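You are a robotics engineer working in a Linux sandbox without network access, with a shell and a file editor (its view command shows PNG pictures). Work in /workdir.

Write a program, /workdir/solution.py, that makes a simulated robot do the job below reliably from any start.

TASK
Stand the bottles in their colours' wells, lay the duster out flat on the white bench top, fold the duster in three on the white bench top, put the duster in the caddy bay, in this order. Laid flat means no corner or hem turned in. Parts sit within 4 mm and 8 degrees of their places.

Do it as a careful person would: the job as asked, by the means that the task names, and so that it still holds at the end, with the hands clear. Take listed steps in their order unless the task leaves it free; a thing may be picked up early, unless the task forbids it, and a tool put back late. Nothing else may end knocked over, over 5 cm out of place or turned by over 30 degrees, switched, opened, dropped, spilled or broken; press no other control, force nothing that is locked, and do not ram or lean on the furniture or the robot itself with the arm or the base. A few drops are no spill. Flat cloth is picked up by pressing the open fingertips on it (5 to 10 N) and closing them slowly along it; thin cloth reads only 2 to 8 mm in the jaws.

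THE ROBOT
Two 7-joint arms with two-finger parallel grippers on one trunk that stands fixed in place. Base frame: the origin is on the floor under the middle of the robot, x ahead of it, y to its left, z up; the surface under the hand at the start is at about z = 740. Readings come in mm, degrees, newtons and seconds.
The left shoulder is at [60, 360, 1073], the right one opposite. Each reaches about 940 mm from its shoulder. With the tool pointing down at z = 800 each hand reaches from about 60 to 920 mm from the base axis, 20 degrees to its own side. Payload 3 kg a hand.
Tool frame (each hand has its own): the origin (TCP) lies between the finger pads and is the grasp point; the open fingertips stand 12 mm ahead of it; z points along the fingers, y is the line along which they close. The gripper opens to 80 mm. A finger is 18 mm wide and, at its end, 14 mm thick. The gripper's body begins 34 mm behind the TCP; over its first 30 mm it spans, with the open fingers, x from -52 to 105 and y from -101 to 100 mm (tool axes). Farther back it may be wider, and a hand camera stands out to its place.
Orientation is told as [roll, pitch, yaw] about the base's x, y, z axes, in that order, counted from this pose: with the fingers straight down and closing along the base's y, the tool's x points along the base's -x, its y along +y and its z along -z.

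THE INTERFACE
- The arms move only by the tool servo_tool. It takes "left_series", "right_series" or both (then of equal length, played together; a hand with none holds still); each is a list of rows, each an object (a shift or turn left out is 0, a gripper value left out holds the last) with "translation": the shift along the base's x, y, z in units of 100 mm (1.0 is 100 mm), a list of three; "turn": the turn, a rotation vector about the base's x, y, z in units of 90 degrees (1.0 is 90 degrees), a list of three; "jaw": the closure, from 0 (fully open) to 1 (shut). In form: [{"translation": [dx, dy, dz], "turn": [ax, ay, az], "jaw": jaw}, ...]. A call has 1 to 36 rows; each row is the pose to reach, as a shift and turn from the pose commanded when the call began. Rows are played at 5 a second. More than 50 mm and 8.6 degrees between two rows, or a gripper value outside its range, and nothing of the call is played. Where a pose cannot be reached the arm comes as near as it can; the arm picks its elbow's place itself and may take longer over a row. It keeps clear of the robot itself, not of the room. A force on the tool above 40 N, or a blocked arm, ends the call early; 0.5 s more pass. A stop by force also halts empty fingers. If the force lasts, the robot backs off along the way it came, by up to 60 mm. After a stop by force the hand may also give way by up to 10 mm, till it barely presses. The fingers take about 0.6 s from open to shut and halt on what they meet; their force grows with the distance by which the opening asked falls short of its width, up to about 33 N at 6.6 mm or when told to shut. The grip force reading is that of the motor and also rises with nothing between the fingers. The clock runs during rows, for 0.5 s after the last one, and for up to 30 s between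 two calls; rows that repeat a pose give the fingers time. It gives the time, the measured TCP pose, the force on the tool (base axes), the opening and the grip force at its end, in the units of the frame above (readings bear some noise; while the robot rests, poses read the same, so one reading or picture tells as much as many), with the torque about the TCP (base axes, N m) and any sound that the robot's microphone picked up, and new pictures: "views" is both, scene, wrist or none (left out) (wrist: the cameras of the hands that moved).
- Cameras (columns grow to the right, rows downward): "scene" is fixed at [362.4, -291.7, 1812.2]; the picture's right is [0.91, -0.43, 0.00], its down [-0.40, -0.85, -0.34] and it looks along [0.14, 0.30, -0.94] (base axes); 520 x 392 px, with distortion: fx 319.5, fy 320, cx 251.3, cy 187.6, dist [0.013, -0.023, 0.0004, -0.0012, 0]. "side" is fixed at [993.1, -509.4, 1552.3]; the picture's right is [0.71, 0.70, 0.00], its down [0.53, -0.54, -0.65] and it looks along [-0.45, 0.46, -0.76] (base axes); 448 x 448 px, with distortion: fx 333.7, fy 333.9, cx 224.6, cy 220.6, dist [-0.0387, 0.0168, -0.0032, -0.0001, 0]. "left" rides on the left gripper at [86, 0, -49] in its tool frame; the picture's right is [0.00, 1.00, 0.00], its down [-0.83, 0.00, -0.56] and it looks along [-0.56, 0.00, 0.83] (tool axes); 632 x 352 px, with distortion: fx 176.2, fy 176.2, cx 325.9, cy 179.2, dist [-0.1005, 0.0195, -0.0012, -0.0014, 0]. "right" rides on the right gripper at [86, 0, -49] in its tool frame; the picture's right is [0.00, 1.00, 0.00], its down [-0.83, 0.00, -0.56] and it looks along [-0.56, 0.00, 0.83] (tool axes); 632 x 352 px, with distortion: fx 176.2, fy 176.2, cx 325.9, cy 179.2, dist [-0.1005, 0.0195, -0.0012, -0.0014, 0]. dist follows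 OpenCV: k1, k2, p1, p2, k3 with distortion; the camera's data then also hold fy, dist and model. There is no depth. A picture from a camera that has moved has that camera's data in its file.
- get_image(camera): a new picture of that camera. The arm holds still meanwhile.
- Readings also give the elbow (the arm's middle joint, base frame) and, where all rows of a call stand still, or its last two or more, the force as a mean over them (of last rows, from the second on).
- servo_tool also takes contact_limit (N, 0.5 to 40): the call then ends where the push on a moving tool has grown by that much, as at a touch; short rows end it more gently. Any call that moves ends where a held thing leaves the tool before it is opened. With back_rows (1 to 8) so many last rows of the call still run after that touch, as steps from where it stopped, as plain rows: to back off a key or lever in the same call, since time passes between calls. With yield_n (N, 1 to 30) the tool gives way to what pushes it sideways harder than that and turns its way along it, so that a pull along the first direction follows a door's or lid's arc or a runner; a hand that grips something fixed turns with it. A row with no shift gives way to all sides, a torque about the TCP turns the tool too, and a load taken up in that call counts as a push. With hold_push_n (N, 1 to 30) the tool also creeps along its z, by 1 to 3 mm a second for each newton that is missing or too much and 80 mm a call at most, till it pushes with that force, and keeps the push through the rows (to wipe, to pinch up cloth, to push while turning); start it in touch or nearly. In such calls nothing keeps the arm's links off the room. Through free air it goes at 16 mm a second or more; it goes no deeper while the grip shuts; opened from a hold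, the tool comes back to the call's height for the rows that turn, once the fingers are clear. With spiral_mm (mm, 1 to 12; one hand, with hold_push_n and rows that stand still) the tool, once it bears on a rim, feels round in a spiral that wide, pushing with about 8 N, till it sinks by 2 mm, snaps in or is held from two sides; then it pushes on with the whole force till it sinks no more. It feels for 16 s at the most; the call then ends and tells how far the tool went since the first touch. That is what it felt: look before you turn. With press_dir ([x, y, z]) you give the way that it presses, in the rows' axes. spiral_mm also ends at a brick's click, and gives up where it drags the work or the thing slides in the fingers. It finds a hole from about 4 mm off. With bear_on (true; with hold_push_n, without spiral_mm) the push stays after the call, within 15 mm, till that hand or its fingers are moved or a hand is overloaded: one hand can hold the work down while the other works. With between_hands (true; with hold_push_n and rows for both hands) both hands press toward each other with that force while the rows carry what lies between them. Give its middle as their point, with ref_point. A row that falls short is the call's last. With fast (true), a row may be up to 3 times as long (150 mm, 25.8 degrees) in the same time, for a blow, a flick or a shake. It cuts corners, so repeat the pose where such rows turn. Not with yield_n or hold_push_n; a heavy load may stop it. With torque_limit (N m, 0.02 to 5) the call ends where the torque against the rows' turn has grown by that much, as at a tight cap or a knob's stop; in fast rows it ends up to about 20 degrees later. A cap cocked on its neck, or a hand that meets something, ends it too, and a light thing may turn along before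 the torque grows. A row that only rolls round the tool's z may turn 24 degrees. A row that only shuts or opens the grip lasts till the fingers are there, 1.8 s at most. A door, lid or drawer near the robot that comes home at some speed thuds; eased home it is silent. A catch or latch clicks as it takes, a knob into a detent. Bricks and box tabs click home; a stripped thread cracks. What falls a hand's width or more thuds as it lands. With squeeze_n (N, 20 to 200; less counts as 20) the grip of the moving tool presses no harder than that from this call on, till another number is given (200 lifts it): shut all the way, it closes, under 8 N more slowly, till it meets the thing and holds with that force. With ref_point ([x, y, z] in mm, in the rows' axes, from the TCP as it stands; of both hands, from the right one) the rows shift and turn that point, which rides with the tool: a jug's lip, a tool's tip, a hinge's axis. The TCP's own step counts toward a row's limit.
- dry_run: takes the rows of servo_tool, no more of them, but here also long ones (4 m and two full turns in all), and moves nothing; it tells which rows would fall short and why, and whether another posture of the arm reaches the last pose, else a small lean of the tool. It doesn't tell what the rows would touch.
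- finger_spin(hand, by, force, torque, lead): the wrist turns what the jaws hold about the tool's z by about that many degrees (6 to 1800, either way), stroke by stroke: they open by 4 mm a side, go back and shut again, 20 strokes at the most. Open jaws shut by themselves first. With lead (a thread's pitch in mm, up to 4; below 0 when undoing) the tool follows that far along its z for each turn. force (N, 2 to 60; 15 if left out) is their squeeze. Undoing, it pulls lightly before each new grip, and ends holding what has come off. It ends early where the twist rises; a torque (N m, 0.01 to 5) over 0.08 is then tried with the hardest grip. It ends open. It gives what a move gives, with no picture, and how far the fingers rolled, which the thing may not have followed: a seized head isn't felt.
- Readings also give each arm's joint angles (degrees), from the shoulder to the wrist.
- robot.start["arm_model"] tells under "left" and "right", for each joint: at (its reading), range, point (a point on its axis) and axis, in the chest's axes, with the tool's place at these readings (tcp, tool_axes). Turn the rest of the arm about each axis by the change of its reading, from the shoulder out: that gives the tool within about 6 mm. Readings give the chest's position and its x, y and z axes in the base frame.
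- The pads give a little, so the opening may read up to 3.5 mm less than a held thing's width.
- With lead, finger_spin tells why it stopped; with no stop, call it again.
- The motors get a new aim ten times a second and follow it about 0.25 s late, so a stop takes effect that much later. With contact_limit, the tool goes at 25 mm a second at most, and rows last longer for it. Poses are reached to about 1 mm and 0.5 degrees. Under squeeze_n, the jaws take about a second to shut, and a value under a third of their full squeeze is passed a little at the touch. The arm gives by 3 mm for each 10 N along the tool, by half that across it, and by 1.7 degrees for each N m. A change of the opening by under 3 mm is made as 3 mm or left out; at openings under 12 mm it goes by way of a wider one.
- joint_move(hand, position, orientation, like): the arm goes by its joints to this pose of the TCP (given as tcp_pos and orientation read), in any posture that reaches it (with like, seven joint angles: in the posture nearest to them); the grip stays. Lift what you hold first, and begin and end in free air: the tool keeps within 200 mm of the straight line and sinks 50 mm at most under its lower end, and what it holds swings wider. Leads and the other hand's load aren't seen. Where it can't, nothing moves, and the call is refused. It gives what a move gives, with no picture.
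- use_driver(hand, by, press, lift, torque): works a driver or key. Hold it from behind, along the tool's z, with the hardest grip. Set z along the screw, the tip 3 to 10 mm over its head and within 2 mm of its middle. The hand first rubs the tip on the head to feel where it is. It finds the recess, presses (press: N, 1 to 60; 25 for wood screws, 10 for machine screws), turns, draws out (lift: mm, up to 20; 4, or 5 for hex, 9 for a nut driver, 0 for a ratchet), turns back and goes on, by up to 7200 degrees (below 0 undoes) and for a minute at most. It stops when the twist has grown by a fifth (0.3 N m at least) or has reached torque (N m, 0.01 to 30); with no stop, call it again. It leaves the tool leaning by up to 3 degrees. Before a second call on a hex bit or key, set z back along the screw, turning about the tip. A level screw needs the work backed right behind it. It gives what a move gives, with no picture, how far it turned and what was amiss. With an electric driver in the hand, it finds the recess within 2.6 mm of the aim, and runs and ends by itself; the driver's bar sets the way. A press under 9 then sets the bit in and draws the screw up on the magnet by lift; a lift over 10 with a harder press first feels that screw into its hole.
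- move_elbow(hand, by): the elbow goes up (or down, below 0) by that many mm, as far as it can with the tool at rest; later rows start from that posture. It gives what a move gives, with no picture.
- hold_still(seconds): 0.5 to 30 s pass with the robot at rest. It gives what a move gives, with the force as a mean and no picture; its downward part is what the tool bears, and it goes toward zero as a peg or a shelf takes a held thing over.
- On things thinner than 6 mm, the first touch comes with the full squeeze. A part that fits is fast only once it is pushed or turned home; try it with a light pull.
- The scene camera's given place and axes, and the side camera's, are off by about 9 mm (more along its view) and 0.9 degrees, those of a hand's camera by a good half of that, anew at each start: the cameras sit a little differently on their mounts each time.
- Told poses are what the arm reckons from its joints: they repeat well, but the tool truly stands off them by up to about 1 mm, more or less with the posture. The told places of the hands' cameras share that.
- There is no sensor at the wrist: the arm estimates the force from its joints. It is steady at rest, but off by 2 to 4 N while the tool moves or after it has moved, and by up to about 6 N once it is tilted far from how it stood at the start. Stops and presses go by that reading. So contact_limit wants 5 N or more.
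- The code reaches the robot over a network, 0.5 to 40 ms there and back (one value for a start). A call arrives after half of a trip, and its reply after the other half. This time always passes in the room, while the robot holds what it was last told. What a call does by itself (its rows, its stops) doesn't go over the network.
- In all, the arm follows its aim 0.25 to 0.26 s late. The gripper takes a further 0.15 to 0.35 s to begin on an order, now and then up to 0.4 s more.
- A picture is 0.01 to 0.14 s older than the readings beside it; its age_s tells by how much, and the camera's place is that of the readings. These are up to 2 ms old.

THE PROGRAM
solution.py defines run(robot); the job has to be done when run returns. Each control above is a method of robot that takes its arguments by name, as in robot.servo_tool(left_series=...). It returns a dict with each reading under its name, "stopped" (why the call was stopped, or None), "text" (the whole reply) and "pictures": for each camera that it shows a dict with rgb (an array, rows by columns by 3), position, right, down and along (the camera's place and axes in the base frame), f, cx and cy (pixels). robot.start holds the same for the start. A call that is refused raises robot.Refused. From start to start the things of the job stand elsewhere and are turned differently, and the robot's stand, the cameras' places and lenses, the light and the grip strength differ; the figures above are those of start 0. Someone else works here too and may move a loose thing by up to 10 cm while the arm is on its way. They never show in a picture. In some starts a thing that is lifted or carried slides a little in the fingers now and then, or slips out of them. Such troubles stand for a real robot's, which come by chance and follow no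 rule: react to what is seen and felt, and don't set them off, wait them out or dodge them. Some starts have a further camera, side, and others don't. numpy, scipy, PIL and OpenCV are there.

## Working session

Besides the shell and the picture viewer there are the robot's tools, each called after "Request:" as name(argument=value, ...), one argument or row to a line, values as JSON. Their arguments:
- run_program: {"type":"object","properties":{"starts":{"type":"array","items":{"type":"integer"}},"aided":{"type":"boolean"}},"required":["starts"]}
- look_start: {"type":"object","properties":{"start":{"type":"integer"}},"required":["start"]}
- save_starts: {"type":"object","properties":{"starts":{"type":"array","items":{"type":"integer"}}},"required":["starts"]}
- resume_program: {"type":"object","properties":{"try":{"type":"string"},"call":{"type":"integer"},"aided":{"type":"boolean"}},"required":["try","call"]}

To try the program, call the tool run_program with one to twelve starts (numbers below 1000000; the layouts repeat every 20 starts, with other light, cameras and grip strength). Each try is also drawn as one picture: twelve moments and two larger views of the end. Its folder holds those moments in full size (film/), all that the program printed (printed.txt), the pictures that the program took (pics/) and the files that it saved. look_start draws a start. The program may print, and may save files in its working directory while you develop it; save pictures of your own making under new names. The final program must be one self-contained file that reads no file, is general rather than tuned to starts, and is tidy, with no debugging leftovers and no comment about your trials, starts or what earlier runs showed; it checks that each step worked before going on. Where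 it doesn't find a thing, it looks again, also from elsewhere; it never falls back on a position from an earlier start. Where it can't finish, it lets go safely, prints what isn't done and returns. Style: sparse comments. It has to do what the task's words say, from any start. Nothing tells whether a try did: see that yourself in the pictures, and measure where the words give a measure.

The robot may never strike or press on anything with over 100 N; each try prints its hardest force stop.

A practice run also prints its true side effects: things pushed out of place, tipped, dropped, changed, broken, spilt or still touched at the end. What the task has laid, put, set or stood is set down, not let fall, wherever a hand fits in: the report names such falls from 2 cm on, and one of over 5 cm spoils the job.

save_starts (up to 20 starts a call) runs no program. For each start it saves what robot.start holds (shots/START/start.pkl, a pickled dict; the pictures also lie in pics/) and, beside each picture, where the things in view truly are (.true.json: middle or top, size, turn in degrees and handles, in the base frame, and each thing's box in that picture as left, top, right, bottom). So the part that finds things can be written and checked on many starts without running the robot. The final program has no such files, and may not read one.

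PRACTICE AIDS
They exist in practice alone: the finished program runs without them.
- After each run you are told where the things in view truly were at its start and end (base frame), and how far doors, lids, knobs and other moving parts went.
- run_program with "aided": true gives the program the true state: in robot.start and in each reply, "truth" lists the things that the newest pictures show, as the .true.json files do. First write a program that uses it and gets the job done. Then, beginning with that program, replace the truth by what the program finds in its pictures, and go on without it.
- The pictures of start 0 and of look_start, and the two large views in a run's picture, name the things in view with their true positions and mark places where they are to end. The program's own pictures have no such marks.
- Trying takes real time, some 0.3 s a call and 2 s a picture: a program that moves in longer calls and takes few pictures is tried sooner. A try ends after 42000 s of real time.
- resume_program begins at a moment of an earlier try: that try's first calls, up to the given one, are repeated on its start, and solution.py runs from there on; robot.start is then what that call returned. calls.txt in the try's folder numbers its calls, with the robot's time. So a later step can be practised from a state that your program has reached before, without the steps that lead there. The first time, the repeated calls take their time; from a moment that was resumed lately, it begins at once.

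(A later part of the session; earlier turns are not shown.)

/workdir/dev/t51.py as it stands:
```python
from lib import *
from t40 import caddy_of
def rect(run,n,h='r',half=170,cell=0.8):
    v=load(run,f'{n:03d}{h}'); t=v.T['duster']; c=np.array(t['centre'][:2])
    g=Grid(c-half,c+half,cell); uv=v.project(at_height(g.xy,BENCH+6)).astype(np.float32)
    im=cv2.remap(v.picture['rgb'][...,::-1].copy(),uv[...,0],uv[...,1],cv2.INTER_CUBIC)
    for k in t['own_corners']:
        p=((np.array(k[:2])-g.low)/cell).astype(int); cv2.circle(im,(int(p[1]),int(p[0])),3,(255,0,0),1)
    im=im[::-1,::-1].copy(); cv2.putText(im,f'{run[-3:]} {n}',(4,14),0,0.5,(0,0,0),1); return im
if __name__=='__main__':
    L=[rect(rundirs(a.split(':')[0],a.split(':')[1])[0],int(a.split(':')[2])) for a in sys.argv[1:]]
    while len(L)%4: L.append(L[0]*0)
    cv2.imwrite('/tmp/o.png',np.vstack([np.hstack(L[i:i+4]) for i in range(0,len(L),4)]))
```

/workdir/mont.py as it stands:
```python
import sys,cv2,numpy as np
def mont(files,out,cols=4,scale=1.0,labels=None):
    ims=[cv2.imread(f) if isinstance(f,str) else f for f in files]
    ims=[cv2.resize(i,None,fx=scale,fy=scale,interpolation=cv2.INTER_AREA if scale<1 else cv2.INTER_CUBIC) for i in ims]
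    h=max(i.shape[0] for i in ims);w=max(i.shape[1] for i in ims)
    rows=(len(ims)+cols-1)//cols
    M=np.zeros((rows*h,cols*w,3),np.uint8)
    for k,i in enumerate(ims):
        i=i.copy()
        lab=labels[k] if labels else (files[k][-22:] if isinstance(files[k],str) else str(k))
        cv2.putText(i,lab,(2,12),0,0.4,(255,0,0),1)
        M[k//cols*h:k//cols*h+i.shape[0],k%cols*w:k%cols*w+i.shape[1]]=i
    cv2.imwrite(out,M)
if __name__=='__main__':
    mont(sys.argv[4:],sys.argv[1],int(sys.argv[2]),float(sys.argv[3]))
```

```bash
cd /workdir && cat src/e_bottles.py
```

```text
class BottleWork:
    """Takes the bottles by their caps and stands them in their wells."""

    def __init__(self, arms, bench):
        self.arms, self.bench = arms, bench

    def seated(self, colour):
        bottle = self.bench.bottles[colour]
        return bool(bottle and bottle.upright() and bottle.at(0)[2] < CADDY_FLOOR + 12
                    and np.linalg.norm(bottle.at(40)[:2] - self.bench.caddy.well(colour)) < 14)

    def run(self):
        bench, tries = self.bench, dict.fromkeys(HUES, 0)
        while waiting := [colour for colour in HUES if not self.seated(colour) and tries[colour] < 20]:
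            seen = [bench.bottles[colour] for colour in waiting if bench.bottles[colour]]
            if len(seen) < len(waiting):
                lost = next(colour for colour in waiting if not bench.bottles[colour])
                tries[lost] += 5
                bench.survey(60 if tries[lost] % 2 else -50)
                continue
            bottle = min(seen, key=lambda b: (b.upright(), np.linalg.norm(b.cap[:2] - SHOULDER['right'])))
            tries[bottle.colour] += 1
            try:
                self.advance(bottle)
                if not all(map(self.seated, HUES)):
                    continue
            except Retry:
                self.let_go()
            bench.survey()
        if waiting := [colour for colour in HUES if not self.seated(colour)]:
            raise Failed('not in its well: ' + ', '.join(waiting))

    def advance(self, bottle):
        """Brings a bottle one step on: onto its foot, within the right hand's reach, or into its well."""
        arms, bench, colour = self.arms, self.bench, bottle.colour
        if not bottle.upright():
            return self.stand_up(bottle)
        well, yaw = bench.caddy.well(colour), self.free_yaw(bottle)
        if np.linalg.norm(bottle.cap[:2] - SHOULDER['right']) < 765:
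            arms.ready('right')
            for pitch in easy_pitches('right', (0, 8, 12, -12, 20), well, bottle.cap):
                over_well = [pose(well, z, 0, pitch) for z in (HOVER_Z + 20, CADDY_FLOOR + CAP_HEIGHT)]
                if arms.reaches({'right': self.approach('right', bottle.cap, yaw, pitch) + over_well}):
                    if self.pick('right', bottle, yaw, pitch):
                        self.insert(colour)
                    return None
        return self.relay(bottle, bench.free_spot(bottle.cap[:2], 75, HANDS, colour, reach=700))

    def relay(self, bottle, spot):
        yaw = self.free_yaw(bottle)
        for hand in nearest_hands(bottle.cap):
            self.arms.ready(hand)
            for pitch in easy_pitches(hand, (0, -12, 12, -24, 24, -36), spot, bottle.cap):
                ends = [pose(xy, bottle.cap[2], yaw, pitch) for xy in (bottle.cap, spot)]
                if self.arms.reaches({hand: self.approach(hand, bottle.cap, yaw, pitch) + ends}):
                    if self.pick(hand, bottle, yaw, pitch):
                        self.set_down(hand, self.carry(hand, bottle.colour, spot, yaw))
                    return
        raise Retry

    def free_yaw(self, bottle):
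        def room(yaw):
            fingers = bottle.cap[:2] + np.outer((-45, 45), toward(yaw + 90))
            return min(20, self.bench.finger_room(fingers, bottle.cap[2], bottle.colour))
        return max((0, 30, -30, 60, -60), key=room)

    def approach(self, hand, xy, yaw, pitch):
        """Waypoints to a place over the bottles; long ways lead past the leaflet on the robot's side."""
        here, goal = self.arms.pose(hand), pose(xy, HOVER_Z, yaw, pitch)
        way = [self.arms.raised(hand, max(here[2], HOVER_Z))]
        if abs(goal[1] - here[1]) > 250:
            x = min(goal[0], self.bench.edge + 380)
            way.append(pose((x, goal[1] - 30 * np.sign(goal[1] - here[1])), HOVER_Z + 15, yaw, pitch))
        return way + [goal]

    def pick(self, hand, bottle, yaw, pitch):
        """Grips the cap; tells whether it did, or found that the bottle stands elsewhere by now."""
        arms, bench, colour = self.arms, self.bench, bottle.colour
        views = bench.look({hand: self.approach(hand, bottle.cap, yaw, pitch)}, opening=64)
        self.track(views)
        seen = bench.bottles[colour] = self.standing(bench.bottles[colour], views)
        if np.linalg.norm(seen.cap[:2] - bottle.cap[:2]) > 12:
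            return False
        grip = pose(seen.cap, seen.cap[2], yaw, pitch)
        arms.move({hand: grip + 43 * UP})
        if not arms.move({hand: grip}, step=5, contact_limit=8, rest=1, views='wrist'):
            raise Retry
        seen = self.standing(seen, [bench.view(hand)])
        if np.linalg.norm(seen.cap - grip[:3]) > 12:
            raise Retry
        if np.linalg.norm(seen.cap - arms.pose(hand)[:3]) > 1.5:
            arms.move({hand: pose(seen.cap, seen.cap[2], yaw, pitch)}, step=5)
        self.grip(hand)
        return True

    def standing(self, bottle, views):
        """The bottle as these views show it: flat on its foot, or else leaning."""
        seen = Bottle(bottle.colour, at_height(bottle.cap, self.bench.floor(bottle.cap) + CAP_HEIGHT)).fitted(views, STANDING)
        if seen.quality < 0.5:
            seen = bottle.fitted(views, LYING)
        if seen.quality < 0.5:
            raise Retry
        return seen

    def track(self, views):
        """Looks for the standing bottles that aren't in these views where they were."""
        for colour, bottle in self.bench.bottles.items():
            if bottle and bottle.upright() and not self.seated(colour):
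                if bottle.fitted(views, STANDING, (1,)).quality < 0.5:
                    found = find_bottle(views, colour, Grid(bottle.cap[:2] - 150, bottle.cap[:2] + 150, 3.0))
                    if found and found.quality > 0.7:
                        self.bench.bottles[colour] = found

    def grip(self, hand, width=27, leeway=7):
        self.arms.stay([hand], opening=0, squeeze_n=200)
        if abs(self.arms.width(hand) - width) > leeway:
            raise Retry

    def shift(self, hand, way, **options):
        if not self.arms.move({hand: way}, **options) or self.arms.width(hand) < 18:
            raise Retry

    def carry(self, hand, colour, goal, yaw):
        """Carries the held bottle as low as the things in its way allow; gives it as it then hangs."""
        here = self.arms.pose(hand)
        for lift in (16, 80, 180):
            way = self.bench.route(hand, here[:2], goal, self.bench.clearance(lift, colour))
            if way is not None and (lift > 60 or self.bench.caddy.distance(here[:2]) > 0):
                break
        else:
            way = [here, goal]
        z = BENCH + CAP_HEIGHT + lift
        poses = [pose(here, z, *here[3:])] + [pose(xy, z, yaw, here[4]) for xy in way[1:]]
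        self.shift(hand, poses, step=[20] + [32] * (len(way) - 1), rest=1, views='wrist')
        return self.in_hand(hand, colour)

    def in_hand(self, hand, colour):
        views, expected = [self.bench.view(hand)], Bottle(colour, self.arms.pose(hand)[:3])
        held = expected.fitted(views, (4, 4, 10, 10, 10), (5, 3, 2, 1))
        if held.quality < 0.5:
            raise Retry
        return held if held.lean() > 2 else expected.fitted(views, (3, 3, 8, 0, 0))

    def has_slid(self, hand, held):
        return held.lean() > 3 or (np.abs(held.cap - self.arms.pose(hand)[:3]) > (4, 4, 7)).any()

    def standing_pose(self, hand, held, foot):
        """The hand's pose in which the bottle that it holds stands upright on that foot."""
        here = self.arms.pose(hand)
        righting = Rotation.align_vectors([(0, 0, 1)], [held.axis])[0]
        yaw, pitch, roll = (righting * Rotation.from_euler('ZYX', here[3:], degrees=True)).as_euler('ZYX', degrees=True)
        return np.r_[foot + righting.apply(here[:3] - held.at(0)), wrist_yaw(hand, yaw), pitch, roll]

    def set_down(self, hand, held):
        foot = at_height(held.cap, BENCH)
        goal = self.standing_pose(hand, held, foot)
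        self.shift(hand, goal + 7 * UP, step=20)
        self.arms.move({hand: goal - 10 * UP}, step=1.5, contact_limit=5)
        self.release(hand)
        self.bench.bottles[held.colour] = Bottle(held.colour, foot + (0, 0, CAP_HEIGHT))

    def release(self, hand):
        arms, opening = self.arms, min(max(self.arms.width(hand) + 22, 54), 80)
        arms.stay([hand], opening=opening)
        arms.move({hand: self.retreat(arms.pose(hand))}, step=25, opening=opening, rest=1)

    @staticmethod
    def retreat(place):
        back = place - np.r_[45 * tool_axes(place)[:, 2], 0, 0, 0]
        return [back, pose(back, max(back[2], HOVER_Z + 10), *place[3:])]

    def let_go(self):
        """Lowers whatever is held till it bears, and takes the hands off it."""
        arms = self.arms
        arms.stay(HANDS, 3)
        for hand in HANDS:
            if 8 < arms.width(hand) < 52:
                arms.move({hand: arms.raised(hand, BENCH + 22)}, step=2.5, contact_limit=5)
            if arms.pose(hand)[2] < TRAVEL_Z - 20:
                self.release(hand)

    def insert(self, colour):
        arms, bench, caddy, hand = self.arms, self.bench, self.bench.caddy, 'right'
        beside = bench.free_spot(caddy.place((caddy.wells[colour][0], CADDY_HALF[1] + 55)), 50, [hand], colour)
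        if caddy.distance(arms.pose(hand)) > caddy.distance(beside) + 20:
            held = self.carry(hand, colour, beside, 0)
            if self.has_slid(hand, held):
                return self.set_down(hand, held)
        for _ in range(3):
            held = self.carry(hand, colour, caddy.place(caddy.wells[colour] + (0, 85)), 0)
            views = [bench.view(hand)]
            well = fit_well(views, colour, caddy.well(colour))
            if well is None:
                caddy.follow(views)
                continue
            caddy.middle = caddy.middle + well - caddy.well(colour)
            goal, depth = self.standing_pose(hand, held, at_height(well, CADDY_FLOOR)), CADDY_TOP - CADDY_FLOOR
            over = pose(goal, max(goal[2] + depth + 14, arms.pose(hand)[2]), *goal[3:])
            self.shift(hand, [pose(held.cap, *over[2:]), over], step=30)
            arms.move({hand: [goal + rise * UP for rise in (depth + 3, depth - 8, 10, -9)]},
                      step=(5, 2, 5, 1.6), contact_limit=7)
            if arms.width(hand) < 18:
                raise Retry
            if arms.pose(hand)[2] < goal[2] + 19:
                self.release(hand)
                bench.bottles[colour] = bench.home(colour)
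                if not stands_in_well([bench.view(hand)], bench.home(colour)):
                    raise Retry
                return None
            self.shift(hand, over, step=15)
        self.set_down(hand, self.carry(hand, colour, beside, 0))
        raise Retry

    def stand_up(self, bottle):
        """Swings a fallen bottle up by its cap; where there is no room for that, it is laid elsewhere first."""
        arms, bench = self.arms, self.bench
        hand = nearest_hands(bottle.at(70))[0]
        arms.ready(hand)
        bottle = bench.bottles[bottle.colour] = self.lying(hand, bottle)
        if bottle.upright():
            return
        arms.ready(hand)
        if not self.can_swing(hand, bottle):
            self.make_room(hand, bottle)
            return
        over, near, grip, *arc = self.swing(hand, bottle)
        bottle = bottle.fitted(bench.look({hand: [over, near]}, opening=64), LEVEL)
        over, near, grip, *arc = self.swing(hand, bottle)
        if bottle.quality < 0.5 or not arms.move({hand: [near, grip]}, step=5, contact_limit=10):
            raise Retry
        self.grip(hand)
        self.shift(hand, arc, step=20, rest=1, views='wrist')
        self.set_down(hand, self.in_hand(hand, bottle.colour))
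        arms.park(hand)

    def lying(self, hand, bottle):
        """The fallen bottle as two looks from above its axis show it."""
        bench, middle, yaw = self.bench, bottle.at(70)[:2], (heading(bottle.axis) + 90) % 180 - 90
        views = [bench.look({hand: self.approach(hand, middle + run * toward(yaw), yaw, 5)}, opening=76)[0] for run in (0, 80)]
        seen = bottle.fitted(views, LYING)
        if seen.quality < 0.6:
            seen = find_bottle(views, bottle.colour, Grid(middle - 220, middle + 220, 3.0)) or seen
        if seen.quality < 0.4:
            raise Retry
        level = bench.floor(seen.at(70)) + BOTTLE_RADIUS
        if seen.at(70)[2] > level + 9:
            return seen
        return type(seen)(seen.colour, at_height(seen.cap, level), at_height(seen.axis, 0)).fitted(views, LEVEL)

    @staticmethod
    def swing(hand, bottle):
        yaw, along = wrist_yaw(hand, heading(bottle.axis)), unit(bottle.axis[:2])
        length = CAP_HEIGHT + 4
        way = [pose(bottle.at(length), z, yaw, 35) for z in (HOVER_Z, BENCH + 80, BENCH + BOTTLE_RADIUS + 1)]
        for angle in range(0, 91, 15):
            cos, sin = toward(angle)
            way.append(pose(bottle.at(0)[:2] + along * length * cos,
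                            BENCH + 12 + length * sin + BOTTLE_RADIUS * cos, yaw, 35 - angle))
        return way

    def swing_room(self, colour, feet, along):
        """The room that is left round bottle and hand in a swing from each of these feet."""
        rooms = [feet[..., 0] + min(150 * along[0], 0) - self.bench.edge - 40]
        for lift, needs in ((0, {0: 40, 80: 70, 170: 95}), (70, {-90: 80, 0: 105, 100: 105, 260: 50})):
            free = self.bench.obstacles(lift, colour)
            rooms += [WORKSPACE.read(free, feet + height * along) - need for height, need in needs.items()]
        return np.min(rooms, 0)

    def can_swing(self, hand, bottle):
        way = self.swing(hand, bottle)
        return (max(bottle.at(0)[2], bottle.cap[2]) < BENCH + 30
                and self.swing_room(bottle.colour, bottle.at(0)[:2], unit(bottle.axis[:2])) > 0
                and self.arms.reaches({hand: way + self.retreat(way[-1])}))

    def open_places(self, hand, bottle):
        """Places where the bottle could be swung up, the best first."""
        feet, places = WORKSPACE.xy[self.bench.caddy.local(WORKSPACE.xy)[..., 1] > CADDY_HALF[1]], []
        for along in toward(np.arange(-120, 121, 30)).T:
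            radius = np.linalg.norm(feet + 70 * along - SHOULDER[hand], axis=1)
            cost = (np.abs(radius - 540) + 0.3 * np.linalg.norm(feet - bottle.at(0)[:2], axis=1)
                    + 30 * np.maximum(25 - self.swing_room(bottle.colour, feet, along), 0))
            cap = at_height(feet[cost.argmin()] + CAP_HEIGHT * along, BENCH + BOTTLE_RADIUS)
            places.append((cost.min(), Bottle(bottle.colour, cap, (*along, 0))))
        return (place for _, place in sorted(places, key=lambda entry: entry[0]) if self.can_swing(hand, place))

    def holds(self, hand, bottle, sign):
        """Grips from above on a fallen bottle, along or against its axis, with nothing else in the jaws."""
        bench, side, rise = self.bench, across(unit(bottle.axis[:2])), 90 - bottle.lean()
        gaps, parts = itertools.product((14, 5), repeat=2), ((70, 44.5), (90, 44.5), (40, 44.5), (135, 27))
        for (left, right), (height, width) in itertools.product(gaps, parts):
            xy, z = bottle.at(height)[:2] + (left - right) / 2 * side, bottle.at(height)[2] + width / 8
            grip, opening = pose(xy, z, wrist_yaw(hand, heading(sign * bottle.axis)), -sign * rise / 2), width + left + right
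            reach = (opening / 2 + 14 + max(CADDY_TOP - z - 13, 0)) * side
            jaws = np.linspace(xy - reach, xy + reach, 40)[:, None] + np.outer((-9, 9), across(side))
            if sign * rise > -25 and bench.finger_room(jaws, z - 12, bottle.colour) > 2 and bench.off_leaflet(grip):
                yield Hold(grip, opening, height, width)

    def crowding(self, colour, *places):
        area = np.concatenate([under_hand(place) for place in places])
        return [other for other in self.bench.others(colour) if other.upright() and other.distance(area).min() < 8]

    def make_room(self, hand, bottle):
        """Lays a fallen bottle in the open, or else takes a bottle that hinders this out of the way, or rolls it free."""
        colour, hindering, grippable = bottle.colour, [], False
        for sign in sorted((1, -1), key=lambda sign: -sign * bottle.axis[:2] @ toward(MIDDLE_YAW[hand] / 2)):
            hold = min(self.holds(hand, bottle, sign), key=lambda hold: len(self.crowding(colour, hold.pose)), default=None)
            if hold and self.arms.reaches({hand: [hold.pose + 170 * UP, hold.pose]}):
                if crowd := self.crowding(colour, hold.pose):
                    hindering.append(crowd)
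                elif any(self.lay_at(hand, bottle, place, hold, sign) for place in self.open_places(hand, bottle)):
                    return
                else:
                    grippable = True
        if grippable:
            hindering = [[other] for other in self.bench.others(colour) if other.upright() and not self.seated(other.colour)]
        if hindering:
            self.clear_away(min(hindering, key=len)[0], bottle)
        else:
            self.roll(hand, bottle)

    def clear_away(self, other, fallen):
        bench = self.bench
        if self.seated(other.colour) or bench.caddy.distance(fallen.at(70)) < 30:
            self.relay(other, bench.free_spot((bench.edge + 340, 150), 70, HANDS, other.colour))
        else:
            self.advance(other)

    def lay_at(self, hand, bottle, place, hold, sign):
        """Lifts a fallen bottle as it lies to another place; tells whether the arm could reach both."""
        arms, grip = self.arms, hold.pose
        goal = pose(place.at(hold.height), place.cap[2] + 4, wrist_yaw(hand, heading(sign * place.axis)), -grip[4])
        over, beyond = (pose(end, HOVER_Z + 10, *end[3:]) for end in (grip, goal))
        if not arms.reaches({hand: [over, grip, over, beyond, goal]}):
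            return False
        arms.move({hand: over}, opening=hold.opening)
        arms.move({hand: [grip + 50 * UP, grip]}, step=(5, 2.5), contact_limit=10)
        if arms.pose(hand)[2] > grip[2] + 4:
            arms.move({hand: over}, step=20)
            self.roll(hand, bottle)
            return True
        self.grip(hand, hold.width, 2.5)
        self.shift(hand, [over, beyond, goal + 30 * UP], step=(15, 30, 20))
        arms.move({hand: goal - 8 * UP}, step=2, contact_limit=6)
        self.release(hand)
        self.bench.bottles[bottle.colour] = place
        return True

    def roll(self, hand, bottle):
        """Rolls a fallen bottle a little way off what it lies against, under the shut fingertips."""
        arms, bench, colour, middle = self.arms, self.bench, bottle.colour, bottle.at(60)

        def room(side):
            xy = np.array([bottle.at(height)[:2] + 15 * side for height in (5, 55, 105)])
            return min(bench.finger_room(xy, BENCH, colour), WORKSPACE.read(bench.clearance(200), xy).min() - 30)

        side = max((across(unit(sign * bottle.axis[:2])) for sign in (1, -1)), key=room)
        top, stroke = middle[2] + BOTTLE_RADIUS / np.linalg.norm(bottle.axis[:2]), pose(36 * side, 0)
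        touches = [pose(middle[:2] - 3 * side, top + 22, yaw) for yaw in sorted(range(-90, 91, 15), key=abs)]
        for touch in sorted(filter(bench.off_leaflet, touches), key=lambda p: len(self.crowding(colour, p, p + stroke))):
            over = pose(touch, HOVER_Z + 10, touch[3])
            if arms.reaches({hand: [over, touch]}):
                if crowd := self.crowding(colour, touch, touch + stroke):
                    return self.clear_away(crowd[0], bottle)
                arms.move({hand: [over, touch + 20 * UP, touch]}, opening=0, step=(45, 15, 5))
                arms.bear_down([hand], 6)
                arms.move({hand: arms.pose(hand) + stroke}, step=3, hold_push_n=6, contact_limit=14)
                arms.move({hand: arms.raised(hand, over[2])}, step=20, rest=5)
                return None
        raise Retry
```

Request:
run_program(
  starts=[140,141,142,143,144,145,146,147,148,149,150,151],
)

```text
start 140: the program ran to its end; ended at 498 s after 204 calls; force stops 0; side effects: none; picture: runs/052_start140/film.png
truly, at the start (base frame, mm): glass cleaner bottle middle [425.0, 234.0, 818.0], turned 104.0 degrees; bath cleaner bottle middle [735.0, 175.0, 818.0], turned -13.0 degrees; wood polish bottle middle [765.0, 369.0, 818.0], turned 138.0 degrees; air freshener bottle middle [607.0, 210.0, 818.0], turned 55.0 degrees; duster middle [498.0, 61.0, 756.0], its own corners [[530.0, 73.0, 742.0], [598.0, -12.0, 742.0], [473.0, -46.0, 751.0], [394.0, 107.0, 746.0]], 44% lying open; white bench top top [745.0, -100.0, 740.0], turned -90.0 degrees; caddy bay top [575.0, -363.0, 744.0], turned -90.0 degrees; caddy middle [575.0, -400.0, 767.0], turned -90.0 degrees; caddy leaflet middle [902.0, 17.0, 873.0], turned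 -85.0 degrees
truly, at the end (base frame, mm): glass cleaner bottle middle [690.0, -473.0, 822.0], turned 103.0 degrees; bath cleaner bottle middle [614.0, -473.0, 822.0], turned -12.0 degrees; wood polish bottle middle [537.0, -474.0, 822.0], turned 138.0 degrees; air freshener bottle middle [459.0, -474.0, 822.0], turned 56.0 degrees; duster middle [574.0, -362.0, 753.0], its own corners [[705.0, -338.0, 754.0], [701.0, -389.0, 753.0], [448.0, -381.0, 752.0], [462.0, -335.0, 781.0]], 34% lying open; white bench top top [745.0, -100.0, 740.0], turned -90.0 degrees; caddy bay top [575.0, -363.0, 744.0], turned -90.0 degrees; caddy middle [575.0, -400.0, 767.0], turned -90.0 degrees

start 141: the program ran to its end; ended at 485 s after 210 calls; force stops 0; side effects: none; picture: runs/052_start141/film.png
truly, at the start (base frame, mm): glass cleaner bottle middle [575.0, 196.0, 818.0], turned 151.0 degrees; bath cleaner bottle middle [477.0, 352.0, 818.0], turned 158.0 degrees; wood polish bottle middle [572.0, 358.0, 818.0], turned 162.0 degrees; air freshener bottle middle [667.0, 337.0, 818.0], turned 178.0 degrees; duster middle [403.0, 171.0, 755.0], its own corners [[428.0, 177.0, 742.0], [496.0, 93.0, 742.0], [377.0, 67.0, 742.0], [307.0, 194.0, 745.0]], 44% lying open; white bench top top [645.0, 0.0, 740.0], turned -90.0 degrees; caddy bay top [475.0, -263.0, 744.0], turned -90.0 degrees; caddy middle [475.0, -300.0, 767.0], turned -90.0 degrees; caddy leaflet middle [865.0, 61.0, 873.0], turned -100.0 degrees
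truly, at the end (base frame, mm): glass cleaner bottle middle [591.0, -374.0, 822.0], turned 152.0 degrees; bath cleaner bottle middle [514.0, -374.0, 822.0], turned 154.0 degrees; wood polish bottle middle [437.0, -374.0, 822.0], turned 161.0 degrees; air freshener bottle middle [358.0, -374.0, 822.0], turned 178.0 degrees; duster middle [475.0, -260.0, 753.0], its own corners [[351.0, -276.0, 751.0], [371.0, -242.0, 794.0], [602.0, -222.0, 757.0], [603.0, -280.0, 755.0]], 34% lying open; white bench top top [645.0, 0.0, 740.0], turned -90.0 degrees; caddy bay top [475.0, -263.0, 744.0], turned -90.0 degrees; caddy middle [475.0, -300.0, 767.0], turned -90.0 degrees

start 142: the program ran to its end; ended at 508 s after 216 calls; force stops 0; side effects: none; picture: runs/052_start142/film.png
truly, at the start (base frame, mm): glass cleaner bottle middle [462.0, 288.0, 818.0], turned -7.0 degrees; bath cleaner bottle middle [542.0, 171.0, 818.0], turned -104.0 degrees; wood polish bottle middle [417.0, 384.0, 818.0], turned 104.0 degrees; air freshener bottle middle [557.0, 301.0, 818.0], turned -166.0 degrees; duster middle [400.0, 155.0, 755.0], its own corners [[434.0, 161.0, 742.0], [492.0, 68.0, 742.0], [352.0, 41.0, 750.0], [299.0, 214.0, 749.0]], 48% lying open; white bench top top [595.0, -50.0, 740.0], turned -90.0 degrees; caddy bay top [425.0, -313.0, 744.0], turned -90.0 degrees; caddy leaflet middle [729.0, 11.0, 873.0], turned -87.0 degrees; caddy middle [425.0, -350.0, 767.0], turned -90.0 degrees
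truly, at the end (base frame, mm): glass cleaner bottle middle [541.0, -423.0, 822.0], turned -9.0 degrees; bath cleaner bottle middle [464.0, -423.0, 822.0], turned -103.0 degrees; wood polish bottle middle [387.0, -422.0, 822.0], turned 99.0 degrees; air freshener bottle middle [310.0, -424.0, 822.0], turned -166.0 degrees; duster middle [426.0, -312.0, 753.0], its own corners [[559.0, -277.0, 761.0], [559.0, -334.0, 756.0], [300.0, -338.0, 754.0], [320.0, -287.0, 790.0]], 35% lying open; white bench top top [595.0, -50.0, 740.0], turned -90.0 degrees; caddy bay top [425.0, -313.0, 744.0], turned -90.0 degrees; caddy middle [425.0, -350.0, 767.0], turned -90.0 degrees

start 143: the program ran to its end; ended at 512 s after 213 calls; force stops 0; side effects: none; picture: runs/052_start143/film.png
truly, at the start (base frame, mm): glass cleaner bottle middle [556.0, 366.0, 818.0], turned 119.0 degrees; bath cleaner bottle middle [463.0, 292.0, 818.0], turned 82.0 degrees; wood polish bottle middle [276.0, 349.0, 818.0], turned 154.0 degrees; air freshener bottle middle [640.0, 155.0, 818.0], turned -7.0 degrees; duster middle [385.0, 106.0, 755.0], its own corners [[400.0, 152.0, 742.0], [493.0, 65.0, 742.0], [396.0, -5.0, 759.0], [280.0, 101.0, 750.0]], 41% lying open; white bench top top [595.0, -100.0, 740.0], turned -90.0 degrees; caddy bay top [425.0, -363.0, 744.0], turned -90.0 degrees; caddy leaflet middle [768.0, -122.0, 873.0], turned -101.0 degrees
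truly, at the end (base frame, mm): glass cleaner bottle middle [541.0, -475.0, 822.0], turned 119.0 degrees; bath cleaner bottle middle [464.0, -473.0, 822.0], turned 82.0 degrees; wood polish bottle middle [385.0, -473.0, 822.0], turned 154.0 degrees; air freshener bottle middle [308.0, -474.0, 822.0], turned -6.0 degrees; duster middle [425.0, -364.0, 754.0], its own corners [[555.0, -346.0, 752.0], [555.0, -391.0, 766.0], [295.0, -387.0, 757.0], [312.0, -327.0, 781.0]], 32% lying open; white bench top top [595.0, -100.0, 740.0], turned -90.0 degrees; caddy bay top [425.0, -363.0, 744.0], turned -90.0 degrees; caddy middle [425.0, -400.0, 767.0], turned -90.0 degrees

start 144: the program ran to its end; ended at 525 s after 223 calls; force stops 0; side effects: none; picture: runs/052_start144/film.png
truly, at the start (base frame, mm): glass cleaner bottle middle [560.0, 253.0, 818.0], turned 144.0 degrees; bath cleaner bottle middle [679.0, 150.0, 818.0], turned -29.0 degrees; wood polish bottle middle [772.0, 218.0, 818.0], turned 73.0 degrees; air freshener bottle middle [655.0, 430.0, 818.0], turned 36.0 degrees; duster middle [534.0, 66.0, 754.0], its own corners [[572.0, 70.0, 742.0], [622.0, -21.0, 742.0], [483.0, -46.0, 744.0], [437.0, 151.0, 742.0]], 49% lying open; white bench top top [745.0, -100.0, 740.0], turned -90.0 degrees; caddy bay top [575.0, -363.0, 744.0], turned -90.0 degrees; caddy middle [575.0, -400.0, 767.0], turned -90.0 degrees; caddy leaflet middle [923.0, -42.0, 873.0], turned -89.0 degrees
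truly, at the end (base frame, mm): glass cleaner bottle middle [691.0, -475.0, 822.0], turned 143.0 degrees; bath cleaner bottle middle [613.0, -473.0, 822.0], turned -27.0 degrees; wood polish bottle middle [536.0, -473.0, 822.0], turned 73.0 degrees; air freshener bottle middle [458.0, -474.0, 822.0], turned 36.0 degrees; duster middle [577.0, -362.0, 752.0], its own corners [[709.0, -336.0, 767.0], [706.0, -382.0, 764.0], [454.0, -390.0, 763.0], [460.0, -318.0, 767.0]], 34% lying open; white bench top top [745.0, -100.0, 740.0], turned -90.0 degrees; caddy bay top [575.0, -363.0, 744.0], turned -90.0 degrees; caddy middle [575.0, -400.0, 767.0], turned -90.0 degrees

start 145: the program ran to its end; ended at 547 s after 235 calls; force stops 0; side effects: none; picture: runs/052_start145/film.png
truly, at the start (base frame, mm): glass cleaner bottle middle [846.0, 174.0, 818.0], turned 12.0 degrees; bath cleaner bottle middle [736.0, 193.0, 818.0], turned -5.0 degrees; wood polish bottle middle [820.0, 306.0, 818.0], turned 50.0 degrees; air freshener bottle middle [554.0, 375.0, 818.0], turned 136.0 degrees; duster middle [498.0, 157.0, 755.0], its own corners [[524.0, 152.0, 742.0], [591.0, 76.0, 742.0], [441.0, 40.0, 742.0], [390.0, 212.0, 748.0]], 46% lying open; white bench top top [745.0, -50.0, 740.0], turned -90.0 degrees; caddy bay top [575.0, -313.0, 744.0], turned -90.0 degrees; caddy middle [575.0, -350.0, 767.0], turned -90.0 degrees; address label middle [535.0, 925.0, 815.0], turned -90.0 degrees; label feeder middle [561.0, 925.0, 777.0], turned -90.0 degrees
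truly, at the end (base frame, mm): glass cleaner bottle middle [690.0, -423.0, 822.0], turned 12.0 degrees; bath cleaner bottle middle [614.0, -423.0, 822.0], turned -6.0 degrees; wood polish bottle middle [536.0, -422.0, 822.0], turned 47.0 degrees; air freshener bottle middle [458.0, -423.0, 822.0], turned 136.0 degrees; duster middle [574.0, -312.0, 752.0], its own corners [[445.0, -328.0, 762.0], [455.0, -273.0, 767.0], [713.0, -285.0, 755.0], [697.0, -341.0, 754.0]], 35% lying open; white bench top top [745.0, -50.0, 740.0], turned -90.0 degrees; caddy bay top [575.0, -313.0, 744.0], turned -90.0 degrees; caddy middle [575.0, -350.0, 767.0], turned -90.0 degrees

start 146: the program ran to its end; ended at 497 s after 216 calls; force stops 0; side effects: none; picture: runs/052_start146/film.png
truly, at the start (base frame, mm): glass cleaner bottle middle [374.0, 302.0, 818.0], turned -76.0 degrees; bath cleaner bottle middle [570.0, 158.0, 818.0], turned -136.0 degrees; wood polish bottle middle [755.0, 327.0, 818.0], turned -61.0 degrees; air freshener bottle middle [490.0, 305.0, 818.0], turned -178.0 degrees; duster middle [395.0, 160.0, 757.0], its own corners [[416.0, 168.0, 742.0], [485.0, 80.0, 742.0], [358.0, 66.0, 743.0], [295.0, 215.0, 748.0]], 43% lying open; white bench top top [645.0, -50.0, 740.0], turned -90.0 degrees; caddy bay top [475.0, -313.0, 744.0], turned -90.0 degrees; caddy middle [475.0, -350.0, 767.0], turned -90.0 degrees; caddy leaflet middle [871.0, 15.0, 873.0], turned -84.0 degrees
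truly, at the end (base frame, mm): glass cleaner bottle middle [590.0, -423.0, 822.0], turned -81.0 degrees; bath cleaner bottle middle [513.0, -423.0, 822.0], turned -135.0 degrees; wood polish bottle middle [437.0, -423.0, 822.0], turned -81.0 degrees; air freshener bottle middle [358.0, -424.0, 822.0], turned -173.0 degrees; duster middle [474.0, -316.0, 753.0], its own corners [[346.0, -327.0, 762.0], [361.0, -265.0, 770.0], [611.0, -286.0, 762.0], [601.0, -325.0, 761.0]], 32% lying open; white bench top top [645.0, -50.0, 740.0], turned -90.0 degrees; caddy bay top [475.0, -313.0, 744.0], turned -90.0 degrees; caddy middle [475.0, -350.0, 767.0], turned -90.0 degrees

start 147: the program ran to its end; ended at 516 s after 218 calls; force stops 0; side effects: none; picture: runs/052_start147/film.png
truly, at the start (base frame, mm): glass cleaner bottle middle [438.0, 410.0, 818.0], turned -13.0 degrees; bath cleaner bottle middle [643.0, 189.0, 818.0], turned -6.0 degrees; wood polish bottle middle [559.0, 279.0, 818.0], turned 169.0 degrees; air freshener bottle middle [523.0, 370.0, 818.0], turned 148.0 degrees; duster middle [409.0, 160.0, 755.0], its own corners [[436.0, 164.0, 742.0], [506.0, 81.0, 742.0], [346.0, 51.0, 742.0], [302.0, 247.0, 742.0]], 49% lying open; white bench top top [645.0, 0.0, 740.0], turned -90.0 degrees; caddy bay top [475.0, -263.0, 744.0], turned -90.0 degrees; caddy middle [475.0, -300.0, 767.0], turned -90.0 degrees; caddy leaflet middle [847.0, 65.0, 873.0], turned -102.0 degrees
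truly, at the end (base frame, mm): glass cleaner bottle middle [591.0, -374.0, 822.0], turned -12.0 degrees; bath cleaner bottle middle [514.0, -375.0, 822.0], turned -7.0 degrees; wood polish bottle middle [437.0, -373.0, 822.0], turned 170.0 degrees; air freshener bottle middle [359.0, -374.0, 822.0], turned 149.0 degrees; duster middle [473.0, -264.0, 753.0], its own corners [[611.0, -243.0, 768.0], [600.0, -283.0, 763.0], [346.0, -283.0, 755.0], [363.0, -216.0, 773.0]], 34% lying open; white bench top top [645.0, 0.0, 740.0], turned -90.0 degrees; caddy bay top [475.0, -263.0, 744.0], turned -90.0 degrees; caddy middle [475.0, -300.0, 767.0], turned -90.0 degrees

start 148: the program ran to its end; ended at 575 s after 237 calls; force stops 0; side effects: none; picture: runs/052_start148/film.png
truly, at the start (base frame, mm): glass cleaner bottle middle [546.0, 293.0, 818.0], turned -12.0 degrees; bath cleaner bottle middle [801.0, 349.0, 818.0], turned -156.0 degrees; wood polish bottle middle [567.0, 383.0, 818.0], turned 20.0 degrees; air freshener bottle middle [678.0, 252.0, 818.0], turned 51.0 degrees; duster middle [573.0, 108.0, 755.0], its own corners [[589.0, 142.0, 742.0], [671.0, 48.0, 742.0], [567.0, -18.0, 742.0], [459.0, 121.0, 748.0]], 44% lying open; white bench top top [795.0, -100.0, 740.0], turned -90.0 degrees; caddy bay top [625.0, -363.0, 744.0], turned -90.0 degrees; caddy middle [625.0, -400.0, 767.0], turned -90.0 degrees
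truly, at the end (base frame, mm): glass cleaner bottle middle [741.0, -475.0, 822.0], turned -9.0 degrees; bath cleaner bottle middle [664.0, -473.0, 822.0], turned -153.0 degrees; wood polish bottle middle [586.0, -474.0, 822.0], turned 24.0 degrees; air freshener bottle middle [509.0, -475.0, 822.0], turned 46.0 degrees; duster middle [623.0, -364.0, 754.0], its own corners [[497.0, -375.0, 751.0], [501.0, -335.0, 781.0], [750.0, -315.0, 755.0], [735.0, -363.0, 765.0]], 34% lying open; white bench top top [795.0, -100.0, 740.0], turned -90.0 degrees; caddy bay top [625.0, -363.0, 744.0], turned -90.0 degrees; caddy middle [625.0, -400.0, 767.0], turned -90.0 degrees

start 149: the program ran to its end; ended at 467 s after 185 calls; force stops 0; side effects: none; picture: runs/052_start149/film.png
truly, at the start (base frame, mm): glass cleaner bottle middle [586.0, -53.0, 818.0], turned -8.0 degrees; bath cleaner bottle middle [655.0, 85.0, 818.0], turned -100.0 degrees; wood polish bottle middle [423.0, 304.0, 818.0], turned 22.0 degrees; air freshener bottle middle [597.0, 226.0, 818.0], turned -107.0 degrees; duster middle [386.0, 21.0, 756.0], its own corners [[416.0, 23.0, 745.0], [482.0, -56.0, 742.0], [348.0, -88.0, 742.0], [286.0, 74.0, 748.0]], 45% lying open; white bench top top [645.0, -150.0, 740.0], turned -90.0 degrees; caddy bay top [475.0, -413.0, 744.0], turned -90.0 degrees; caddy leaflet middle [846.0, -229.0, 873.0], turned -90.0 degrees; caddy middle [475.0, -450.0, 767.0], turned -90.0 degrees
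truly, at the end (base frame, mm): glass cleaner bottle middle [591.0, -524.0, 822.0], turned -9.0 degrees; bath cleaner bottle middle [514.0, -523.0, 822.0], turned -99.0 degrees; wood polish bottle middle [437.0, -523.0, 822.0], turned 25.0 degrees; air freshener bottle middle [359.0, -523.0, 822.0], turned -106.0 degrees; duster middle [475.0, -412.0, 751.0], its own corners [[610.0, -384.0, 766.0], [606.0, -436.0, 760.0], [348.0, -440.0, 755.0], [357.0, -368.0, 759.0]], 34% lying open; white bench top top [645.0, -150.0, 740.0], turned -90.0 degrees; caddy bay top [475.0, -413.0, 744.0], turned -90.0 degrees; caddy middle [475.0, -450.0, 767.0], turned -90.0 degrees

start 150: the program ran to its end; ended at 502 s after 201 calls; force stops 0; side effects: none; picture: runs/052_start150/film.png
truly, at the start (base frame, mm): glass cleaner bottle middle [549.0, 233.0, 818.0], turned -3.0 degrees; bath cleaner bottle middle [698.0, -36.0, 818.0], turned 138.0 degrees; wood polish bottle middle [590.0, 145.0, 818.0], turned -68.0 degrees; air freshener bottle middle [676.0, 135.0, 818.0], turned -109.0 degrees; duster middle [468.0, 105.0, 755.0], its own corners [[498.0, 114.0, 742.0], [571.0, 31.0, 742.0], [429.0, -8.0, 742.0], [361.0, 152.0, 747.0]], 46% lying open; white bench top top [695.0, -150.0, 740.0], turned -90.0 degrees; caddy bay top [525.0, -413.0, 744.0], turned -90.0 degrees; caddy middle [525.0, -450.0, 767.0], turned -90.0 degrees; caddy leaflet middle [924.0, -96.0, 873.0], turned -95.0 degrees
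truly, at the end (base frame, mm): glass cleaner bottle middle [641.0, -524.0, 822.0], turned -3.0 degrees; bath cleaner bottle middle [564.0, -524.0, 822.0], turned 138.0 degrees; wood polish bottle middle [487.0, -523.0, 822.0], turned -68.0 degrees; air freshener bottle middle [410.0, -524.0, 822.0], turned -109.0 degrees; duster middle [528.0, -412.0, 752.0], its own corners [[658.0, -392.0, 770.0], [660.0, -433.0, 762.0], [398.0, -439.0, 755.0], [406.0, -390.0, 773.0]], 34% lying open; white bench top top [695.0, -150.0, 740.0], turned -90.0 degrees; caddy bay top [525.0, -413.0, 744.0], turned -90.0 degrees; caddy middle [525.0, -450.0, 767.0], turned -90.0 degrees

start 151: the program ran to its end; ended at 539 s after 217 calls; force stops 0; side effects: none; picture: runs/052_start151/film.png
truly, at the start (base frame, mm): glass cleaner bottle middle [327.0, 363.0, 818.0], turned -76.0 degrees; bath cleaner bottle middle [502.0, 230.0, 818.0], turned 71.0 degrees; wood polish bottle middle [531.0, 332.0, 818.0], turned -161.0 degrees; air freshener bottle middle [447.0, 352.0, 818.0], turned -42.0 degrees; duster middle [334.0, 175.0, 754.0], its own corners [[362.0, 176.0, 742.0], [434.0, 99.0, 742.0], [267.0, 57.0, 742.0], [236.0, 226.0, 749.0]], 48% lying open; white bench top top [595.0, 0.0, 740.0], turned -90.0 degrees; caddy bay top [425.0, -263.0, 744.0], turned -90.0 degrees; caddy leaflet middle [757.0, -30.0, 873.0], turned -102.0 degrees; caddy middle [425.0, -300.0, 767.0], turned -90.0 degrees
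truly, at the end (base frame, mm): glass cleaner bottle middle [539.0, -374.0, 822.0], turned -75.0 degrees; bath cleaner bottle middle [463.0, -373.0, 822.0], turned 72.0 degrees; wood polish bottle middle [386.0, -374.0, 822.0], turned -161.0 degrees; air freshener bottle middle [308.0, -374.0, 822.0], turned -41.0 degrees; duster middle [419.0, -267.0, 752.0], its own corners [[565.0, -265.0, 768.0], [538.0, -300.0, 754.0], [294.0, -289.0, 746.0], [312.0, -233.0, 774.0]], 34% lying open; white bench top top [595.0, 0.0, 740.0], turned -90.0 degrees; caddy bay top [425.0, -263.0, 744.0], turned -90.0 degrees; caddy middle [425.0, -300.0, 767.0], turned -90.0 degrees
```

View /workdir/runs/052_start151/film.png

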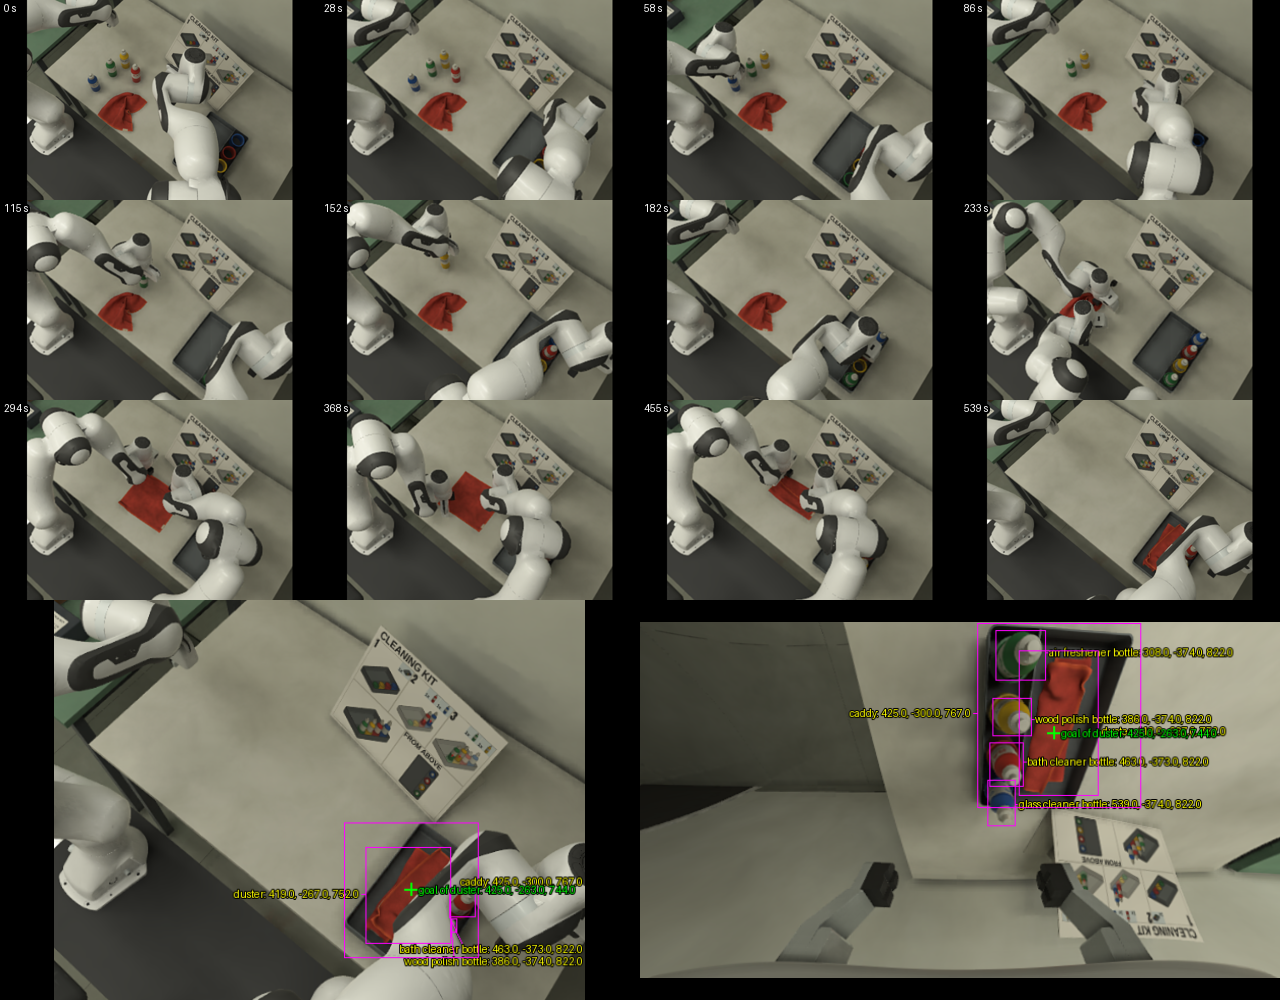

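```bash
cd /workdir && for s in runs/052_start*; do echo "$s: $(wc -c < $s/printed.txt) $(head -c 200 $s/printed.txt)"; done; cat dev/lib.py; cat dev/t52.py
```

```text
runs/052_start140: 0 
runs/052_start141: 0 
runs/052_start142: 0 
runs/052_start143: 0 
runs/052_start144: 0 
runs/052_start145: 0 
runs/052_start146: 0 
runs/052_start147: 0 
runs/052_start148: 0 
runs/052_start149: 0 
runs/052_start150: 0 
runs/052_start151: 0 
import sys,glob,json,pickle,time,os
sys.path.insert(0,'/workdir')
exec(''.join(open(f).read() for f in sorted(glob.glob('/workdir/src/[a-z]_*.py'))))
from mont import mont
np.set_printoptions(precision=2,suppress=True,linewidth=190)
_s=pickle.load(open('/workdir/shots/3/start.pkl','rb'))
def _mount():
    ts=[];Ms=[]
    for i in range(20):
        s=pickle.load(open(f'/workdir/shots/{i}/start.pkl','rb'))
        for h in HANDS:
            r,p,y=s[h+'_orientation']; R=tool_axes(np.r_[0,0,0,y,p,r]); pc=s['pictures'][h]
            ts.append((pc['position']-np.array(s[h+'_tcp_pos']))@R); Ms.append(np.array([pc[k] for k in('right','down','along')])@R)
    return np.mean(ts,0),np.mean(Ms,0)
MT,MA=_mount()
def loadpic(f):
    j=json.load(open(f[:-4]+'.json')); j['rgb']=cv2.imread(f)[...,::-1].copy(); j['position']=np.array(j['position']); return j
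def hand_pose(pc):
    A=np.array([pc[k] for k in('right','down','along')]); R=A.T@MA
    return np.r_[pc['position']-R@MT, Rotation.from_matrix(R@np.diag([-1.,1,-1])).as_euler('ZYX',degrees=True)]
def files(run,h): return sorted(glob.glob(f'/workdir/runs/{run}/pics/*_{h}.png'))
def view(f,m=np.zeros(6),opening=80):
    pc=loadpic(f); return View(pc,hand_pose(pc),opening,m)
def views(run,h):
    V=[view(f) for f in files(run,h)]; pads=find_pads(V[:4])
    m=least_squares(lambda m:mount_error(V[0],pads,m),np.zeros(6)).x
    return [view(f,m) for f in files(run,h)],pads,m
NAMES=dict(blue='glass cleaner bottle',red='bath cleaner bottle',yellow='wood polish bottle',green='air freshener bottle')
def truth(st):
    T={}
    for f in glob.glob(f'/workdir/shots/{st%20}/pics/*.true.json'): T.update({t['name']:t for t in json.load(open(f))['things']})
    for f in glob.glob(f'/workdir/runs/019_start{st%20+20}/truth2.pkl'): T={**pickle.load(open(f,'rb')),**T}
    return T
def load(run,name):
    pc,hp,w,m,T=pickle.load(open(glob.glob(f'/workdir/runs/{run}/v{name}.pkl')[0],'rb'))
    pc['rgb']=cv2.imdecode(pc['rgb'],1)[...,::-1].copy(); v=View(pc,hp,w,m); v.T=T; return v
def rundirs(n,*sts): return [os.path.basename(f) for f in sorted(glob.glob(f'/workdir/runs/{int(n):03d}_*')) if not sts or f.split('start')[-1] in sts]
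from lib import *
from t51 import rect
L=[]
for run in rundirs(sys.argv[1]):
    n=sorted(int(os.path.basename(f)[1:4]) for f in glob.glob(f'/workdir/runs/{run}/v*r.pkl'))[-2]
    looks=pickle.load(open(f'/workdir/runs/{run}/looks.pkl','rb'))
    L.append(np.hstack([rect(run,looks[-1][0],cell=1.0)[:,100:240],rect(run,n,cell=1.0)[:,95:245]]))
    cv2.putText(L[-1],run[-3:],(4,14),0,0.5,(0,0,0),1)
while len(L)%6: L.append(L[0]*0)
cv2.imwrite('/tmp/o.png',np.vstack([np.hstack(L[i:i+6]) for i in range(0,len(L),6)]))
```

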